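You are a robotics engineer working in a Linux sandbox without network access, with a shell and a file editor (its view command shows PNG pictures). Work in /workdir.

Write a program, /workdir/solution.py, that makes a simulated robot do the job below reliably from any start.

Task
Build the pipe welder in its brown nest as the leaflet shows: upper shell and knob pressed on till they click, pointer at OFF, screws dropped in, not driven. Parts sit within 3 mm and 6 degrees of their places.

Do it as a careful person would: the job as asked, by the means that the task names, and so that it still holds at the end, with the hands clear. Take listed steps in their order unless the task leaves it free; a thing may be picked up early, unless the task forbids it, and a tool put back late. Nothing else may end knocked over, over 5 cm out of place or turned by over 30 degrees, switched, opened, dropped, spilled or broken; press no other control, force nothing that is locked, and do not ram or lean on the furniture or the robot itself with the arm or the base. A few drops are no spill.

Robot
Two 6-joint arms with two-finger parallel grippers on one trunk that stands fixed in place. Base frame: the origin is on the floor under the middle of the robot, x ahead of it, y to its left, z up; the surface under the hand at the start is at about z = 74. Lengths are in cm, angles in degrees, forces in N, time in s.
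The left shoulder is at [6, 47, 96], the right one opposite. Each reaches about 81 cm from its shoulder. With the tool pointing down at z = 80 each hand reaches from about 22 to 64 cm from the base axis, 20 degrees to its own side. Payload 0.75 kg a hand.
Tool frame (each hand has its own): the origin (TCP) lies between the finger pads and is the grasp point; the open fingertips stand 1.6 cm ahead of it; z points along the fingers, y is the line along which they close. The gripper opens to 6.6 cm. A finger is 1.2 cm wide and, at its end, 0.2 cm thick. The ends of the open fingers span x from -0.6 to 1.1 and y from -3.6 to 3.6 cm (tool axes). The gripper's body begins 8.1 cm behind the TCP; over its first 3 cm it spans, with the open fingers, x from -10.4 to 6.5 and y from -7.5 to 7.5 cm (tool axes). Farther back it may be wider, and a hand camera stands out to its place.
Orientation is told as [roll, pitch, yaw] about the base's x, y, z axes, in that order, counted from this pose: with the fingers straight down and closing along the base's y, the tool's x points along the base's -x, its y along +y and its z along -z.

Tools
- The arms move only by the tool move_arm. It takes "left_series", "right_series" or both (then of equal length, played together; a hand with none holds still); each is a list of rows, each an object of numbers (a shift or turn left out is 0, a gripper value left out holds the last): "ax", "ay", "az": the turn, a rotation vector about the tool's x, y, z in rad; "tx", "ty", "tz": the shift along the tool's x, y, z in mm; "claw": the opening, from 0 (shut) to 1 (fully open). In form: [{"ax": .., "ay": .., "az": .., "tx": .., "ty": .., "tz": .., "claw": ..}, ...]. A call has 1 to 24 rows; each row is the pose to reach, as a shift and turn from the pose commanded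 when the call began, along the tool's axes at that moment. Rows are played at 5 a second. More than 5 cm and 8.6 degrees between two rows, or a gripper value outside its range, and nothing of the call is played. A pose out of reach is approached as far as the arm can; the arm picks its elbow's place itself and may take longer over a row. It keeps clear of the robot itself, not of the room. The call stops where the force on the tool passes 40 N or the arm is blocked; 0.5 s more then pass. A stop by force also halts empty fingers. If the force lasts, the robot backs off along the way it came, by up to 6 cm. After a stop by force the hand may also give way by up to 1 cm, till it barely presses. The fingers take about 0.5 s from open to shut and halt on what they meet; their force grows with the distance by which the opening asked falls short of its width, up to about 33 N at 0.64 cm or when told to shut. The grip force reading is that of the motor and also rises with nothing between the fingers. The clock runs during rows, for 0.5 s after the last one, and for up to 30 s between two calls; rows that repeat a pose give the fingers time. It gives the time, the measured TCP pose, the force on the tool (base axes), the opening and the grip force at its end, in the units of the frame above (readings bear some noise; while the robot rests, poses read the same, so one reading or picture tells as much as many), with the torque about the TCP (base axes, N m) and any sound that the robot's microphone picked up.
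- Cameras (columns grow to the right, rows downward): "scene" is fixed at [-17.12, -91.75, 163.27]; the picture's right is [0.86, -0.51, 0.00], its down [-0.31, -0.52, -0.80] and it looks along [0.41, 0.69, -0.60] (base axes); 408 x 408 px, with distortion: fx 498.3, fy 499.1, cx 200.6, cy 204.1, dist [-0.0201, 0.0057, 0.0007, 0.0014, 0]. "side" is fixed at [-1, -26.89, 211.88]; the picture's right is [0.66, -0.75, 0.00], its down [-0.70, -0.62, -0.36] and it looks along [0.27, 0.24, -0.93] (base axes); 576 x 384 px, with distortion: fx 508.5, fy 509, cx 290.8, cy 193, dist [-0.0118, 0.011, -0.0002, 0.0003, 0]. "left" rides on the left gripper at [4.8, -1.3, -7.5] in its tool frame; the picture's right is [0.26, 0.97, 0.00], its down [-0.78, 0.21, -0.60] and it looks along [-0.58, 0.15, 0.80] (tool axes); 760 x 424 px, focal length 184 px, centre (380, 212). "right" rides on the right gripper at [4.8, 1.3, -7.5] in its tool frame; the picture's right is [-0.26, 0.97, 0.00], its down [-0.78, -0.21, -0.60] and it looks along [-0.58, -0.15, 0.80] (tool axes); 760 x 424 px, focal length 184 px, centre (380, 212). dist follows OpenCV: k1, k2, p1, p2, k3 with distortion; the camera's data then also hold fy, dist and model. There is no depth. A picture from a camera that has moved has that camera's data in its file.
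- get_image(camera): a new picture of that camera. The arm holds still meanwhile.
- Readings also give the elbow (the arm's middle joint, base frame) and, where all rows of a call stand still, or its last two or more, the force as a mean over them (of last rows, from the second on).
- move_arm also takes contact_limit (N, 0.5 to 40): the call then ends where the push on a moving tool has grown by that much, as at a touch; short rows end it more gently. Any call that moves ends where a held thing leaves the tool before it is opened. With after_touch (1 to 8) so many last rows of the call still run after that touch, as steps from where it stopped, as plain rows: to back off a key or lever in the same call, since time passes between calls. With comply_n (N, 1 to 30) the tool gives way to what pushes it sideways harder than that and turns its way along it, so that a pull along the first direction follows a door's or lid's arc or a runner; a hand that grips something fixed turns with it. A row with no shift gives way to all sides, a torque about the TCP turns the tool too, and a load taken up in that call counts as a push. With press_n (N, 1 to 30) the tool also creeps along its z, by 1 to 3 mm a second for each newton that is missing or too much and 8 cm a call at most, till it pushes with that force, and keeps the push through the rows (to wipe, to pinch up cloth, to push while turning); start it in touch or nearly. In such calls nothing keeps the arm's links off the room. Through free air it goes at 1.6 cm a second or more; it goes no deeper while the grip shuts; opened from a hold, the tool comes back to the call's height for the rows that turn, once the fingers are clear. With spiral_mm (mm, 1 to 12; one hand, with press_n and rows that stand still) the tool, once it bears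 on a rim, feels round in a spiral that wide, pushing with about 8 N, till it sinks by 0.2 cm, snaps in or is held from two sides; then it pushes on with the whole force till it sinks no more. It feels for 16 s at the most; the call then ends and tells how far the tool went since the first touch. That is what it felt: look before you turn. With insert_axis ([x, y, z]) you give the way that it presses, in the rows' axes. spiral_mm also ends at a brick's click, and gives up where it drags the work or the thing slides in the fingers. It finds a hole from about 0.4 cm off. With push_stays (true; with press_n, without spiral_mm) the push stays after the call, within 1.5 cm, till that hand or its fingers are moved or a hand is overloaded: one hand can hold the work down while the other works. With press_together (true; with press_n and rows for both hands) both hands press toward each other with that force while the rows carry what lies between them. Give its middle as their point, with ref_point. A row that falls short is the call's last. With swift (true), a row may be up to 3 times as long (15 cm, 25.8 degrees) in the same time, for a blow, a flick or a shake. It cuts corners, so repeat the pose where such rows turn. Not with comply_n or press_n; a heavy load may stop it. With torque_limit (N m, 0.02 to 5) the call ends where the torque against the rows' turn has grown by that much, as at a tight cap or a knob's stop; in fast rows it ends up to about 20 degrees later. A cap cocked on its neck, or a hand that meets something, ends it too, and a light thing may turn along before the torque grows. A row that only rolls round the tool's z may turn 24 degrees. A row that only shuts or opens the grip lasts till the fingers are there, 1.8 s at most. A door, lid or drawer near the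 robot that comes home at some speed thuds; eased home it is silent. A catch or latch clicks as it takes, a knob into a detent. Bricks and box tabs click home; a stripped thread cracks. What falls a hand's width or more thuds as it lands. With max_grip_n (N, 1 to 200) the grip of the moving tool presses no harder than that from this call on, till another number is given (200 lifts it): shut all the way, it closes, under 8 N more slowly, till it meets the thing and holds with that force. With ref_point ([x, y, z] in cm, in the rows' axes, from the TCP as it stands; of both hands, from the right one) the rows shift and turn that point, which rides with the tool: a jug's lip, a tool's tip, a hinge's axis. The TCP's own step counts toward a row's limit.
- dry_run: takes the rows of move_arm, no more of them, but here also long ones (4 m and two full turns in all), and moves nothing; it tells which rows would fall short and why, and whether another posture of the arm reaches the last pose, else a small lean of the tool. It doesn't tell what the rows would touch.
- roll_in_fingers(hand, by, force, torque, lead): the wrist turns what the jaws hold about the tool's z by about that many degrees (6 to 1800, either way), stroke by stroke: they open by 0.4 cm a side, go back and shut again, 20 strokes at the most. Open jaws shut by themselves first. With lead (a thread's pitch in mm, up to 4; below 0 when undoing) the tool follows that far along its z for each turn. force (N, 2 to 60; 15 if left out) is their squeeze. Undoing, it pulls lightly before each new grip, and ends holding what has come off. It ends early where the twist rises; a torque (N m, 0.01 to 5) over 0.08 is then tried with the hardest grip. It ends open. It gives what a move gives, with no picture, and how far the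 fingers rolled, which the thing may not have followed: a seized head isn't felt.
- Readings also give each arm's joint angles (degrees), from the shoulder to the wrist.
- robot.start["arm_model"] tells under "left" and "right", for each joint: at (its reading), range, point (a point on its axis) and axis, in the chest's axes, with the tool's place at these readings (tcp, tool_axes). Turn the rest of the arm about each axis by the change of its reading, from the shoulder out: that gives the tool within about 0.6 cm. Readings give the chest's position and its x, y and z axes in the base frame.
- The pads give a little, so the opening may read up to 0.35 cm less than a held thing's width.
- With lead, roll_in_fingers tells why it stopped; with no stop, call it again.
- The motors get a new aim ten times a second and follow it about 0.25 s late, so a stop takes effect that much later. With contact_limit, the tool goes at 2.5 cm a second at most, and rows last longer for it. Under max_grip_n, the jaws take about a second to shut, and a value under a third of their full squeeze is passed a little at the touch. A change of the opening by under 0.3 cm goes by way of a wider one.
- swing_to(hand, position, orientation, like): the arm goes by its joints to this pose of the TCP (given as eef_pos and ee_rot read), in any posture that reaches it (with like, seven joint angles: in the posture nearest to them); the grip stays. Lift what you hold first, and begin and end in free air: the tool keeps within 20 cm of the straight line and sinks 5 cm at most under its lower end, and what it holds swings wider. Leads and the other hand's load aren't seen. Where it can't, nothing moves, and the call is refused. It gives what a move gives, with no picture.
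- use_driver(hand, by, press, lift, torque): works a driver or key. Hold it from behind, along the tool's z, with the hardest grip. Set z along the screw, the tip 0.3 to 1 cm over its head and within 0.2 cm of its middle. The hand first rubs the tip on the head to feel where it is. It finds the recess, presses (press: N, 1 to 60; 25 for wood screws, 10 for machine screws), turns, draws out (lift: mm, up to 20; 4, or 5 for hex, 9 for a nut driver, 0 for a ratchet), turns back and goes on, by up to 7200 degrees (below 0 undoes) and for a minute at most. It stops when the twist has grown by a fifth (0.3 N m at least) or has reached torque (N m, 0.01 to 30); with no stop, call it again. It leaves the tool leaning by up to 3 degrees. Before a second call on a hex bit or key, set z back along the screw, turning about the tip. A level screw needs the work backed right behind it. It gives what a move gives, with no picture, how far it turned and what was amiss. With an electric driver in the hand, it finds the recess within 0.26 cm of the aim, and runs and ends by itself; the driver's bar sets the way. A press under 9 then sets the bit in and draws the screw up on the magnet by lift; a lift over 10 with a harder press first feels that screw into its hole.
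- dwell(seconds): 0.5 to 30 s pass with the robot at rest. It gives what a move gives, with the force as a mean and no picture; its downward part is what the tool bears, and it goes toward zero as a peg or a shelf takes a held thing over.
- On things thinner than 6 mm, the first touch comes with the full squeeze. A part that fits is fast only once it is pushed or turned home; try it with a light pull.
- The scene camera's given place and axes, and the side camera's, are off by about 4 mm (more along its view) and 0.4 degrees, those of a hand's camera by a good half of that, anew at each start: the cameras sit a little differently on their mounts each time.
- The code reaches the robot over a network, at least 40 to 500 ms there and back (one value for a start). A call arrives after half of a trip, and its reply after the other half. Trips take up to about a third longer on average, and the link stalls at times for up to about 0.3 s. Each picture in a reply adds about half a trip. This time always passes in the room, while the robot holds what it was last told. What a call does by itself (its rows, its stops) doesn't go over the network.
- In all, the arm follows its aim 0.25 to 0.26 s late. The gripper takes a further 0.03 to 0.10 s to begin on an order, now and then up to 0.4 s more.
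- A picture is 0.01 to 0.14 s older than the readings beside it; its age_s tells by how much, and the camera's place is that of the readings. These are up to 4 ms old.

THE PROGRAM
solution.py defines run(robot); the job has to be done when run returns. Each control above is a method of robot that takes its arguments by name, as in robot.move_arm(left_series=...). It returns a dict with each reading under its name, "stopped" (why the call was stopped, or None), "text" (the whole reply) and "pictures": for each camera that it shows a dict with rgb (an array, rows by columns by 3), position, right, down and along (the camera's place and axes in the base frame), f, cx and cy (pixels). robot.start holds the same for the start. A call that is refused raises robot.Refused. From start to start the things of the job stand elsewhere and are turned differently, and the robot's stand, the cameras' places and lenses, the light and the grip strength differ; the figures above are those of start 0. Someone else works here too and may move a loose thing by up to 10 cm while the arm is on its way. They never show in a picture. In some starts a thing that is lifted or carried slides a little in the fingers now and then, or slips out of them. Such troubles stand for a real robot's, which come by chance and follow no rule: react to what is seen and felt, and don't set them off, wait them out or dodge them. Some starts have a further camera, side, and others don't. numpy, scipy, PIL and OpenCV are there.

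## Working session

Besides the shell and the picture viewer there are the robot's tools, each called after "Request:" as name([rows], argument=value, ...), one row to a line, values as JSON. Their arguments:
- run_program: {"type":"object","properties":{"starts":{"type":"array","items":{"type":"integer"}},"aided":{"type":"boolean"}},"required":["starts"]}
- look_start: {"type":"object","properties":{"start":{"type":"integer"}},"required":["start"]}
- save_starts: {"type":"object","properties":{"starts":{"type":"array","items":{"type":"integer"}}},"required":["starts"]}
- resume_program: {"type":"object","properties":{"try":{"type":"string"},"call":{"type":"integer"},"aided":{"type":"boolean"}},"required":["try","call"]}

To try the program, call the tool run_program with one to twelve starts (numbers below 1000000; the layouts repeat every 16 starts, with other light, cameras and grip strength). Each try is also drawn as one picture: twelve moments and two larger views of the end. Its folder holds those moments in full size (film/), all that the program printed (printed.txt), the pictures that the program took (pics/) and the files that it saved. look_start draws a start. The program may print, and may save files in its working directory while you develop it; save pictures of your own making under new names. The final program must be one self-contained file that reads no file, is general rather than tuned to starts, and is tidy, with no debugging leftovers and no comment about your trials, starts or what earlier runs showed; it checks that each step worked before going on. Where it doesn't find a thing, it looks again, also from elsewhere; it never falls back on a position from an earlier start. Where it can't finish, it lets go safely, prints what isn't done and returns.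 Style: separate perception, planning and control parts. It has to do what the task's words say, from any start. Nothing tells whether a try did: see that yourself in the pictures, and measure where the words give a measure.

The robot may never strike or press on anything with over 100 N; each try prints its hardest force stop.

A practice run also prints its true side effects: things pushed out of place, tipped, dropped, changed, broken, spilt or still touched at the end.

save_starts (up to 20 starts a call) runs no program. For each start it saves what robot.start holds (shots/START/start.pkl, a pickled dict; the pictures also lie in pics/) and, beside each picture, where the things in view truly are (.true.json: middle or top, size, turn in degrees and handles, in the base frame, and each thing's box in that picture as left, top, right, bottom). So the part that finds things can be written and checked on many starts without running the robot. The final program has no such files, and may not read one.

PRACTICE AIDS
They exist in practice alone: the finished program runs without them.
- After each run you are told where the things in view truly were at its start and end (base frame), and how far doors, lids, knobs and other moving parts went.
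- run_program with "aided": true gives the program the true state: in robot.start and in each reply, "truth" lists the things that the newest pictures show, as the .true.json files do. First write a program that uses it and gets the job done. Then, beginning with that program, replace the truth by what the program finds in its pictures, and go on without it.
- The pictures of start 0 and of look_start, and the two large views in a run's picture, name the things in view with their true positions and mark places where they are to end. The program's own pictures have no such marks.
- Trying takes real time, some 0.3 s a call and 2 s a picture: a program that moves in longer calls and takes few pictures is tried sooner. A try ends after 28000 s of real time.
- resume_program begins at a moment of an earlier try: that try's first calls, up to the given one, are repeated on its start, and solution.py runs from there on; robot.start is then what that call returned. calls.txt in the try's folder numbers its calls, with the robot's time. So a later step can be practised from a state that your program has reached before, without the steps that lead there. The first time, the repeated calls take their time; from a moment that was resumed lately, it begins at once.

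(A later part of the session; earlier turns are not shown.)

```bash
cd /workdir; for s in 44 50; do echo == $s; awk '/ATTEMPT upper shell 0/,/STEP upper/' runs/029_start$s/log.txt | grep -v " look \| measure lower" | cut -c1-170 | head -60; done
```

```text
== 44
907 c546 ATTEMPT upper shell 0 
919 c551 close upper shell sc 36.6 q 0.78 sup 0.42 [0.0 -0.8 0.1|-0.0 0.0 -0.2] lean 0 #110
919 c551 PLAN upper shell right 3.55 0 0 True 1.44 
925 c553 measure upper shell 0.43 360 [-0.2 0.4 -0.2|0.2 0.3 1.0] #111
931 c556 near upper shell 5.35 [0.01 0.08 -0.03] 3.00 
934 c558 grip upper shell 3.49 27.90 4.00 
936 c560 held upper shell 0.49 324 [-0.2 -0.1 1.0|0.1 -0.7 -0.6]  #112
940 c562 held upper shell 0.56 324 [0.0 0.0 -0.2|0.0 0.5 0.1]  #114
951 c571 TRY upper shell IN (-1.0 -0.3 -3.0 F7) 
951 c572 held upper shell 0.54 325 [0.1 -0.1 0.2|0.0 0.9 0.2]  #115
951 c572 in (-0.8 -0.2 -3.5 F7) 0.67 
953 c573 down (-1.5 0.3 -5.1 F10) 
954 c575 open 4.75 4.81 0.10 -0.50 
957 c578 standing upper shell sc 0.9 q 0.40 sup 0.49 [0.8 0.8 1.8|-0.8 -2.6 -0.4] True #116
964 c582 press [-0.03 0.03 0.28] [-1.40 -0.70 2.90] [] 
965 c583 press [0.01 0.06 0.26] [-0.90 -1.50 4.60] [] 
966 c584 press [0.06 0.11 0.22] [-0.70 -0.90 5.80] [] 
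967 c585 press [0.07 0.10 0.21] [-3.30 -3.00 8.70] [] 
968 c586 press [0.10 0.12 0.19] [-0.80 -2.60 10.80] [] 
969 c587 press [0.11 0.13 0.18] [-4.40 -4.20 12.80] [] 
970 c588 press [0.14 0.14 0.16] [-6.00 -5.30 16.30] [] 
977 c593 press [-0.01 0.10 0.43] [-0.30 -0.40 3.50] [] 
978 c594 press [0.07 0.15 0.40] [0.50 0.00 6.30] [] 
979 c595 press [0.07 0.14 0.37] [-0.50 -2.00 7.70] [] 
980 c596 press [0.13 0.16 0.35] [-1.30 -2.00 12.90] [] 
981 c597 press [0.14 0.16 0.34] [-2.00 -4.30 13.40] [] 
988 c602 press [-0.23 0.05 0.17] [-3.30 -3.70 1.10] [] 
989 c603 press [-0.23 0.05 0.15] [-3.00 -2.10 4.30] [] 
990 c604 press [-0.20 0.08 0.15] [-1.40 -1.50 6.30] [] 
991 c605 press [-0.15 0.11 0.10] [-3.40 -3.50 6.50] [] 
992 c606 press [-0.12 0.16 0.09] [-2.40 -3.00 10.90] [] 
993 c607 press [-0.10 0.18 0.10] [-4.40 -4.80 13.80] [] 
1000 c612 press [-0.18 0.03 0.23] [-3.10 -2.40 3.50] [] 
1001 c613 press [-0.18 0.03 0.20] [-2.30 -2.20 2.50] [] 
1002 c614 press [-0.09 0.08 0.11] [-0.40 -0.30 6.50] [] 
1003 c615 press [-0.08 0.09 0.09] [-2.90 -3.30 10.50] [] 
1004 c616 press [-0.06 0.10 0.09] [-3.30 -4.30 11.30] [] 
1005 c617 press [-0.05 0.11 0.08] [-2.10 -4.30 13.40] [] 
1007 c618 ATTEMPT upper shell 1 
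1013 c622 standing upper shell sc 0.8 q 0.32 sup 0.45 [1.4 0.7 1.7|-0.3 -1.0 0.1] True #117
1013 c622 close upper shell sc 24.4 q 0.31 sup 0.48 [0.9 0.2 4.4|-1.4 -2.0 -0.6] lean 2 #118
1013 c622 PLAN upper shell right 4.37 0 0 True 4.32 
1020 c624 measure upper shell 0.39 274 [0.3 0.3 0.0|-0.1 -0.3 -0.3] #119
1022 c625 near upper shell 6.17 [0.12 -0.01 0.11] 2.60 
1025 c627 grip upper shell 4.30 27.90 1.60 
1027 c629 held upper shell 0.38 264 [0.6 -0.2 0.3|0.5 -0.4 0.1]  #120
1029 c631 held upper shell 0.42 255 [0.1 0.0 -0.3|0.3 -0.4 -0.2]  #121
1043 c642 TRY upper shell IN (-0.6 -1.4 2.9 F9) (-0.1 -0.6 -3.0 F4) 
1043 c643 held upper shell 0.42 259 [0.1 -0.1 -0.3|-0.1 -1.0 0.0]  #122
1043 c643 in (-0.1 -0.6 -2.7 F4) 1.50 
1045 c645 down (0.4 -0.5 -6.0 F8) 
1047 c647 open 5.57 5.62 0.10 -1.90 
1049 c650 standing upper shell sc 0.9 q 0.35 sup 0.47 [-0.4 -0.3 1.1|2.3 -3.8 0.1] True #123
1056 c654 press [-0.07 0.06 0.52] [-4.30 -4.50 5.70] [] 
1057 c655 press [-0.06 0.06 0.51] [-4.50 -4.20 8.00] [] 
1058 c656 press [-0.05 0.08 0.50] [-3.40 -2.90 11.50] [] 
1059 c657 press [-0.03 0.10 0.49] [-5.60 -4.80 13.10] [] 
1067 c662 press [0.09 0.07 0.64] [-2.20 -1.30 5.70] [] 
1068 c663 press [0.18 0.09 0.60] [-0.50 -2.00 6.70] [] 
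1069 c664 press [0.24 0.13 0.59] [0.60 -1.10 12.40] [] 
== 50
782 c459 ATTEMPT upper shell 0 
794 c464 close upper shell sc 56.5 q 0.80 sup 0.63 [0.3 0.1 -0.2|-0.1 0.1 0.1] lean 0 #95
794 c464 PLAN upper shell right 3.55 0 0 True 1.79 
798 c466 measure upper shell 0.57 358 [0.2 0.2 -0.1|0.5 0.2 0.3] #96
802 c468 near upper shell 5.35 [-0.03 0.05 0.04] 2.60 
805 c470 grip upper shell 3.50 31.50 3.30 
807 c472 held upper shell 0.57 330 [-0.1 0.0 0.6|-0.2 0.2 0.2]  #97
811 c474 held upper shell 0.68 331 [0.0 -0.0 -0.3|0.0 0.2 0.1]  #99
828 c484 TRY upper shell IN (0.3 -0.2 2.2 F5) (0.8 -1.3 -2.4 F6) (-0.1 0.2 -3.6 F5) 
828 c485 held upper shell 0.64 332 [0.2 -0.1 -0.0|-0.1 0.9 -0.1]  #100
828 c485 in (0.2 0.1 -4.0 F5) 0.50 
830 c487 down (-0.3 0.5 -5.1 F10) 
832 c489 open 4.75 4.79 0.00 -1.00 
835 c492 standing upper shell sc 1.2 q 0.40 sup 0.66 [1.0 0.0 2.2|-1.8 -2.3 -0.2] True #101
842 c496 press [0.05 0.09 0.31] [1.40 -0.30 3.60] [] 
843 c497 press [0.11 0.14 0.24] [2.70 0.90 6.80] [] 
844 c498 press [0.12 0.15 0.23] [0.80 0.50 8.50] [] 
845 c499 press [0.13 0.16 0.23] [-0.90 -2.30 12.20] [] 
846 c500 press [0.14 0.17 0.22] [-1.80 -2.60 12.70] [] 
847 c501 press [0.16 0.18 0.22] [-3.90 -4.90 14.80] [] 
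856 c507 press [-0.02 -0.04 0.48] [-2.80 -2.20 6.50] [] 
857 c508 press [-0.02 -0.03 0.48] [-4.00 -4.00 7.90] [] 
858 c509 press [0.02 0.00 0.47] [-1.60 -0.70 10.70] [] 
859 c510 press [0.08 0.06 0.45] [-3.20 -2.70 11.30] [] 
860 c511 press [0.12 0.10 0.44] [-2.00 -3.00 14.40] [] 
868 c516 press [0.04 0.15 0.29] [0.00 0.70 1.00] [] 
869 c517 press [0.05 0.17 0.20] [0.20 0.50 4.80] [] 
870 c518 press [0.09 0.20 0.16] [-3.30 -3.40 6.80] [] 
871 c519 press [0.07 0.19 0.17] [-1.80 -2.10 7.20] [] 
872 c520 press [0.09 0.21 0.15] [-2.60 -4.30 11.10] [] 
873 c521 press [0.09 0.23 0.14] [-4.50 -4.90 13.40] [] 
882 c527 press [-0.07 -0.16 0.16] [-4.40 -4.70 2.70] [] 
883 c528 press [-0.07 -0.15 0.13] [-4.50 -4.90 4.70] [] 
884 c529 press [0.00 -0.10 0.13] [-1.60 -2.30 6.60] [] 
885 c530 press [0.02 -0.09 0.13] [-2.90 -5.00 8.70] [] 
886 c531 press [0.05 -0.06 0.12] [-2.10 -3.90 12.20] [] 
887 c532 press [0.06 -0.05 0.12] [-3.60 -4.10 14.40] [] 
889 c533 ATTEMPT upper shell 1 
896 c537 standing upper shell sc 0.9 q 0.30 sup 0.51 [0.8 -0.1 2.0|-0.9 -0.6 0.4] True #102
896 c537 close upper shell sc 31.1 q 0.31 sup 0.64 [0.8 -0.1 3.6|-1.6 -2.0 0.2] lean 3 #103
896 c537 PLAN upper shell right 4.37 0 0 True 4.91 
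903 c539 measure upper shell 0.51 285 [-0.1 -0.0 0.0|-0.1 -0.3 -0.7] #104
909 c542 near upper shell 6.17 [0.08 -0.02 -0.00] 2.60 
912 c544 grip upper shell 4.32 32.00 2.60 
914 c546 held upper shell 0.53 274 [-0.2 -0.0 -0.6|0.5 -0.6 -0.7]  #105
917 c548 held upper shell 0.48 276 [0.0 0.0 -0.3|0.3 -0.2 -0.2]  #106
926 c555 TRY upper shell IN (0.0 0.0 -3.0 F5) 
926 c556 held upper shell 0.51 270 [0.4 -0.2 -0.1|0.1 -0.1 0.2]  #107
926 c556 in (0.2 -0.3 -2.9 F5) 0.57 
928 c558 down (0.0 0.2 -6.8 F12) 
930 c560 open 5.57 5.61 0.10 -1.50 
933 c563 standing upper shell sc 0.9 q 0.31 sup 0.49 [-0.2 -0.2 0.5|0.3 -1.1 -0.5] True #108
942 c568 press [0.11 0.16 0.58] [0.60 0.20 1.50] [] 
943 c569 press [0.08 0.18 0.35] [0.10 1.20 2.20] [] 
944 c570 press [0.12 0.21 0.23] [0.20 -0.50 3.20] [] 
945 c571 press [0.14 0.21 0.16] [0.80 0.60 5.90] [] 
946 c572 press [0.16 0.23 0.15] [0.00 -0.80 10.00] [] 
947 c573 press [0.17 0.24 0.15] [-5.00 -5.10 11.20] [] 
949 c574 press [0.18 0.25 0.14] [-5.10 -7.30 13.70] [] 
956 c579 press [-0.04 0.15 0.37] [0.00 -0.90 3.70] [] 
```

```bash
cd /workdir; for f in runs/029_start*/log.txt runs/031_start*/log.txt; do awk -v f=${f:5:11} '/ATTEMPT upper shell 0/,/STEP upper/ { if($3=="PLAN") printf "\n%s %s w%s l%s",f,$6,$7,$8; if($3=="in") printf " in%s %s %s",$4,$5,$6; if($3=="wiggle") printf " wig%s",$6; if($3=="down") printf " down%s %s %s %s",$4,$5,$6,$7; if($3=="standing"&&!st) {printf " st%s %s %s %s %s",$12,$13,$14,$15,$16}; if($3=="SOUND") printf " <%s>",$4; if($3=="press") printf "p" }' $f; done | cut -c1-220
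```

```text
029_start44 right w3.55 l0 in(-0.8 -0.2 -3.5 down(-1.5 0.3 -5.1 F10) st[0.8 0.8 1.8|-0.8 -2.6 -0.4]pppppppppppppppppppppppp st[1.4 0.7 1.7|-0.3 -1.0 0.1]
029_start44 right w4.37 l0 in(-0.1 -0.6 -2.7 down(0.4 -0.5 -6.0 F8) st[-0.4 -0.3 1.1|2.3 -3.8 0.1]ppppppppppppppppppp st[0.7 0.1 1.7|-0.2 -0.9 0.4]
029_start44 right w3.55 l0 in(0.1 -0.6 -3.8 down(-0.3 0.2 -5.8 F9) st[0.8 -0.3 1.8|-1.2 -2.8 0.2]ppppppppppppppppppppppp st[1.5 0.4 1.8|-0.5 -0.9 0.1]
029_start44 right w4.37 l0 in(-0.6 -0.9 -3.0 down(-0.8 -1.1 -6.3 F8) st[-1.2 0.5 0.3|0.9 -2.1 -0.6]pppppppppppppppp st[-0.8 1.1 1.5|0.8 -2.0 -0.5]
029_start44 right w3.55 l-16 in(-0.1 -0.6 -4.7 down(-0.3 0.0 -5.8 F7) st[0.0 -0.2 0.5|0.6 -0.6 -0.3]ppp <snap>p
029_start45 right w3.55 l0 in(-0.3 -0.8 -6.6 down(-0.3 -0.8 -6.6 F-1) st[0.0 0.4 0.2|0.4 -0.3 -0.2]ppp <snap>p
029_start46 right w3.55 l0 in(0.4 -0.1 -4.3 down(-0.1 0.3 -6.7 F8) st[0.4 -0.3 1.5|-1.1 -1.9 0.1]ppppppppppppppppppppp st[0.4 -0.5 1.3|-0.9 -1.1 0.3]
029_start46 right w4.37 l0 in(0.1 0.1 -3.0 down(-0.2 0.1 -6.6 F9) st[0.7 0.5 0.8|0.1 -2.2 0.4]pppppppppp <snap>p
029_start47 right w3.55 l0 in(-0.5 0.2 -3.0 down(-0.7 0.3 -6.0 F8) st[0.4 1.1 0.6|2.7 -3.0 0.0]ppppppppppp <snap>p
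029_start48 right w3.55 l0 in(0.2 0.4 -3.2 down(-0.3 0.9 -5.9 F7) st[-0.1 -0.5 0.4|0.3 -0.3 -0.4]ppp <snap>p
029_start49 right w3.55 l0 in(0.2 -1.0 -3.8 wig-4.5 <snap> wig-7.2 down(0.5 0.4 -7.2 F4) st[0.2 -0.8 -0.4|-0.6 0.8 0.1]
029_start50 right w3.55 l0 in(0.2 0.1 -4.0 down(-0.3 0.5 -5.1 F10) st[1.0 0.0 2.2|-1.8 -2.3 -0.2]ppppppppppppppppppppppp st[0.8 -0.1 2.0|-0.9 -0.6 0.4]
029_start50 right w4.37 l0 in(0.2 -0.3 -2.9 down(0.0 0.2 -6.8 F12) st[-0.2 -0.2 0.5|0.3 -1.1 -0.5]ppppppppp <snap>p
029_start51 right w3.55 l0 in(0.5 -1.2 -6.1 down(0.4 -1.2 -6.2 F1) <snap> st[-0.4 -0.1 -0.2|0.2 -0.0 0.2]
029_start52 right w3.55 l0 in(0.7 -1.3 -5.0 down(0.6 -1.1 -5.4 F7) st[-0.7 0.0 1.7|-1.9 -3.2 -0.7]pppppppppppppppppppppppp st[0.5 1.1 1.4|-0.6 -0.8 0.2]
029_start52 right w4.37 l0 in(-0.0 -0.3 -3.3 down(-1.1 0.4 -6.0 F8) st[1.2 1.0 0.9|0.2 -1.7 0.3]ppppppp <snap>
029_start53 right w3.55 l0 in(-0.4 -0.0 -3.0 down(-0.5 0.7 -5.6 F9) st[1.1 0.0 1.9|-1.8 -1.9 0.2]ppppppppppppppp <snap>p
029_start54 right w3.55 l0 in(0.4 -1.3 -6.0 down(0.4 -1.4 -6.3 F2) st[-0.2 -0.5 0.3|0.2 -0.5 -0.0]pp <snap>p
029_start55 right w3.55 l0 in(1.1 -0.9 -4.1 down(0.6 -0.3 -5.6 F9) st[0.2 -0.6 1.8|-1.6 -2.6 0.3]pppppppppppppppppppppppppp <snap>p
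031_start44 right w3.55 l0
031_start44 right w4.37 l0 in(0.5 -0.9 -4.1 down(0.8 -0.8 -6.9 F1) st[0.2 -0.7 0.3|0.1 -0.2 0.2]pp <snap>p
031_start45 right w3.55 l0 in(-1.6 0.4 -5.0 down(-1.6 0.2 -8.0 F4) st[0.7 1.7 0.3|0.2 0.2 0.0]pppp <snap>p
031_start46 right w3.55 l0 in(0.3 -0.9 -3.5 down(0.1 -0.8 -7.4 F2) <snap> st[-0.4 -0.0 -0.4|0.3 0.7 -0.3]
031_start47 right w3.55 l0 in(1.3 -2.2 -3.8 down(-0.2 0.5 -6.1 F4) st[0.2 -0.4 -0.1|0.8 -0.1 -0.7]pp <snap>p
031_start48 right w3.55 l0 in(0.1 -0.0 -4.7 down(0.3 -0.1 -7.2 F3) st[0.2 -0.2 0.0|0.2 -0.3 -0.4]ppppp <snap>p
031_start49 right w3.55 l0 in(0.1 -0.7 -4.3 down(0.0 -0.2 -7.0 F3) st[-0.4 -0.3 0.5|-0.5 0.9 0.0]ppp <snap>p
031_start50 right w3.55 l0 in(-0.5 0.7 -4.5 down(0.4 -0.1 -6.9 F1) st[0.3 -0.0 0.2|0.4 0.2 -0.1]pp <snap>p
031_start51 right w3.55 l0 in(1.0 -0.4 -5.2 down(1.0 -0.7 -7.3 F2) st[0.5 -0.8 -0.1|-0.0 -0.6 0.3] st[-1.0 0.1 -0.4|-0.4 0.5 0.4]
031_start51 right w4.37 l-8 in(1.4 -0.4 -3.6 down(0.4 -0.3 -6.5 F4) st[-0.6 -0.6 -0.3|1.7 -0.1 -0.3]ppppppppppppppppppppppppppppppppppppp st[0.2 -0.3 7.9|0.1 1.7 -0.1]
031_start51 left w4.37 l8
031_start51 left w3.55 l8 in(0.8 0.5 -3.1 wig-4.1 wig-4.0 wig-4.0 down(0.3 0.3 -4.0 F12) st[-0.9 0.3 0.6|0.1 -0.6 -0.4]pppppppppppppppppppppppppppppppppp
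031_start52 right w3.55 l0 in(0.2 -0.1 -5.5 down(-0.4 0.2 -6.8 F0) st[-0.1 0.6 -0.0|0.4 -0.3 -0.4]ppp <snap>p
031_start53 right w3.55 l0 in(0.4 -0.9 -4.1 down(-0.3 -0.3 -6.4 F2) st[-0.1 0.0 0.3|0.1 0.8 0.5]ppp <snap>p
031_start54 right w3.55 l0 in(0.1 -0.6 -3.6 down(0.0 -0.6 -7.1 F2) st[-0.1 -0.5 0.2|0.0 -0.0 -0.3]ppp <snap>p
031_start55 right w3.55 l0 in(0.9 -1.6 -6.6 down(0.9 -1.6 -6.6 F-0) st[-0.5 -0.5 0.1|0.1 -0.5 0.0]pppp <snap>p
```

```bash
cd /workdir; for s in 46 49 52; do echo == $s; awk '/ATTEMPT heater unit 0/,/STEP heater/' runs/029_start$s/log.txt | grep -v " look \| measure lower\|standing\|close \| near \| grip \| open " | cut -c1-170 | head -34; done
```

```text
== 46
708 c438 ATTEMPT heater unit 0 
719 c443 PLAN heater unit left 5.38 0 0 True 7.71 
725 c445 measure heater unit 0.79 447 [-1.3 0.7 1.2|1.1 0.9 0.5] #94
738 c453 held heater unit 0.78 485 [-0.1 -0.1 0.1|0.7 -0.0 0.1]  #95
741 c455 held heater unit 0.74 485 [-0.0 -0.1 0.0|0.2 0.1 0.0]  #97
760 c469 TRY heater unit no (1.0 0.2 -6.9 F6) (1.3 -0.1 -6.8 F7) 
761 c471 held heater unit 0.78 509 [-1.1 0.1 1.2|-0.1 -2.8 0.2]  #99
782 c487 TRY heater unit no (1.6 0.7 -7.0 F6) (0.7 0.1 -7.6 F6) 
783 c489 held heater unit 0.78 514 [-1.6 0.1 1.8|-0.3 -4.2 0.1]  #101
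783 c489 MISHAP the heater unit has turned in the fingers 
783 c489 ATTEMPT heater unit 1 
805 c501 PLAN heater unit left 5.38 0 0 True 12.79 
809 c503 measure heater unit 0.77 461 [-0.1 -0.1 -0.0|0.1 0.3 -0.1] #104
822 c511 held heater unit 0.80 490 [-0.2 0.1 0.3|0.2 -0.2 0.3]  #105
826 c513 held heater unit 0.74 489 [-0.0 0.0 -0.0|0.0 0.1 0.0]  #107
837 c522 TRY heater unit IN (-0.6 -0.7 -10.6 F-1) 
837 c523 held heater unit 0.76 489 [-0.4 0.0 0.5|-0.0 -1.2 -0.0]  #108
837 c523 in (-0.4 -0.7 -9.4 F-1) 0.96 
839 c525 down (0.4 -0.0 -11.1 F6) 
843 c530 TRUTH heater unit [0.02 -0.01 0.07] yaw 0 tilt 0 
843 c530 STEP heater unit True cpu 80.17 
== 49
860 c516 ATTEMPT heater unit 0 
870 c521 PLAN heater unit left 5.38 0 0 True 4.24 
875 c523 measure heater unit 0.77 460 [-0.1 -0.0 0.1|0.2 0.1 -0.1] #110
888 c531 held heater unit 0.77 481 [0.2 -0.0 0.2|-0.1 -0.1 -0.0]  #111
891 c533 held heater unit 0.73 480 [-0.0 -0.0 -0.0|0.0 0.1 0.1]  #113
914 c547 TRY heater unit no (0.4 0.9 -3.2 F3) (1.2 -1.3 -6.4 F3) (1.6 0.6 -6.8 F3) 
915 c549 held heater unit 0.75 505 [-1.3 0.0 1.5|0.0 -3.5 0.1]  #115
915 c549 MISHAP the heater unit has turned in the fingers 
915 c549 ATTEMPT heater unit 1 
938 c562 PLAN heater unit left 5.38 16 0 True 16.97 
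943 c564 measure heater unit 0.70 418 [-0.1 0.0 0.1|0.5 0.5 -0.4] #118
951 c569 held heater unit 0.71 468 [0.2 0.1 -0.1|-0.7 0.3 -0.0]  #119
955 c571 held heater unit 0.66 464 [0.1 -0.0 0.0|-0.1 0.1 0.1]  #121
963 c578 TRY heater unit IN (-0.3 -0.3 -9.8 F-2) 
963 c579 held heater unit 0.68 466 [-0.1 0.0 0.1|-0.1 -0.3 -0.0]  #122
963 c579 in (-0.3 -0.1 -9.4 F-2) 0.41 
968 c583 down (0.8 1.1 -11.3 F7) 
972 c588 TRUTH heater unit [0.13 0.08 0.08] yaw 0 tilt 0 
972 c588 STEP heater unit True cpu 99.19 
== 52
1037 c639 ATTEMPT heater unit 0 
1050 c644 PLAN heater unit left 5.38 16 0 True 9.48 
1055 c646 measure heater unit 0.83 436 [0.2 -0.0 -0.0|0.2 -0.1 -0.1] #138
1064 c652 held heater unit 0.70 474 [-0.3 0.2 0.0|-0.3 0.2 0.0]  #139
1068 c654 held heater unit 0.67 472 [0.0 0.0 -0.0|-0.1 0.0 0.0]  #141
1089 c669 TRY heater unit no (-1.4 2.5 -8.5 F4) (-0.9 1.7 -7.9 F6) 
1090 c671 held heater unit 0.69 476 [-0.7 0.0 1.3|0.1 -2.6 0.1]  #143
1110 c685 TRY heater unit no (0.1 -1.7 -8.3 F5) (0.6 0.0 -8.7 F7) 
1111 c687 held heater unit 0.71 476 [-0.9 0.0 1.7|0.2 -3.6 0.1]  #145
1137 c704 TRY heater unit no (-0.2 -0.4 -1.3 F8) (0.6 -1.0 -6.8 F4) (0.9 -1.7 -6.8 F3) 
1139 c706 held heater unit 0.71 486 [-1.2 0.0 1.9|0.1 -3.8 0.1]  #147
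1139 c706 MISHAP the heater unit has turned in the fingers 
1139 c706 ATTEMPT heater unit 1 
1165 c719 PLAN heater unit left 5.38 0 0 False 25.37 
1173 c721 measure heater unit 0.53 627 [-0.1 -0.0 0.3|0.4 0.3 0.1] #150
1187 c729 held heater unit 0.53 782 [-0.3 -0.1 -0.4|0.2 -0.3 0.1]  #151
1190 c731 held heater unit 0.53 781 [0.0 0.0 -0.0|-0.0 -0.0 0.0]  #152
1199 c737 ATTEMPT heater unit 2 
1206 c741 PLAN heater unit left 5.38 -16 0 True 15.20 
1209 c743 measure heater unit 0.55 575 [-0.2 0.1 0.3|0.4 0.0 0.0] #154
1220 c750 held heater unit 0.62 741 [0.1 -0.1 -0.5|0.2 -0.1 0.2]  #155
1227 c753 held heater unit 0.43 738 [-0.2 -0.1 0.1|0.2 -0.2 0.2]  #157
1244 c764 TRY heater unit no (0.9 0.4 -2.6 F3) (0.1 0.3 -2.5 F4) 
1245 c766 held heater unit 0.43 751 [1.8 0.1 3.8|0.2 7.7 -0.3] other 0.27 #159
1264 c778 TRY heater unit no (0.6 -1.3 -6.7 F3) (1.5 0.3 -6.8 F6) 
1265 c780 held heater unit 0.45 757 [0.8 0.0 1.4|-0.1 3.0 -0.0]  #161
1265 c780 MISHAP the heater unit has turned in the fingers 
1265 c780 ATTEMPT heater unit 3 
1298 c795 PLAN heater unit left 5.38 16 0 True 26.25 
1304 c797 measure heater unit 0.82 431 [0.1 -0.2 0.1|-0.0 -0.1 -0.2] #164
1316 c804 held heater unit 0.75 480 [0.2 0.1 -0.5|0.0 0.3 0.2]  #165
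1320 c806 held heater unit 0.64 483 [0.1 0.0 0.0|-0.0 0.0 0.0]  #167
1339 c819 TRY heater unit IN (-1.0 0.3 -5.3 F3) (-0.9 -1.0 -12.1 F2) 
1339 c820 held heater unit 0.68 483 [-0.2 0.1 0.6|-0.1 -1.3 0.0]  #168
```

```bash
cd /workdir && ls src bak && wc -l src/*.py && cat dev/sol_full.py && cat src/k_run.py
```

```text
bak:
src_024
src_025
src_026
src_029
src_031
src_0350

src:
a_geometry.py
b_shapes.py
c_vision.py
d_scene.py
da_station.py
db_evidence.py
dc_screw.py
e_kinematics.py
f_eye.py
g_arm.py
h_plan.py
i_look.py
j_work.py
k_run.py
   227 src/a_geometry.py
   272 src/b_shapes.py
   269 src/c_vision.py
   130 src/d_scene.py
    47 src/da_station.py
   317 src/db_evidence.py
   179 src/dc_screw.py
   132 src/e_kinematics.py
    66 src/f_eye.py
   231 src/g_arm.py
   288 src/h_plan.py
   214 src/i_look.py
   621 src/j_work.py
    14 src/k_run.py
  3007 total
import sys; sys.path.insert(0,'/workdir/dev')
import lib, traceback
from lib import *
lib.ATTEMPTS=7
class Late(BaseException): pass
def run(robot):
    s,R=dev_robot(robot); k=Lookout(R); k.prepare(); w=Worker(k); bad=[]
    inner=lib.note
    def timed(*a,**kw):
        inner(*a,**kw)
        if a[0]=='ATTEMPT' and LOG['clock']>2100: raise Late()
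    lib.note=timed
    for n in KINDS:
        try: ok=w.install(n)
        except Late: bad.append('late '+n); break
        except Exception:
            note('CRASH',traceback.format_exc()); ok=False; w.upset=True
        dev_truth(R,k.scene,n,s); note('STEP',n,ok,'cpu',time.process_time())
        if not ok:
            bad.append(n); w.withdraw()
            if n.endswith('shell') or len(bad)>2: break
    w.withdraw(); print('bad',bad)


def run(robot):
    lookout = Lookout(robot)
    try:
        lookout.prepare()
    except Mishap as mishap:
        print("Nothing is built:", mishap)
        return
    worker, steps = Worker(lookout), list(KINDS)
    while steps and worker.install(steps[0]):
        steps.pop(0)
    worker.withdraw()
    print("Not done: " + ", ".join(steps) if steps else "The pipe welder is built.")
```

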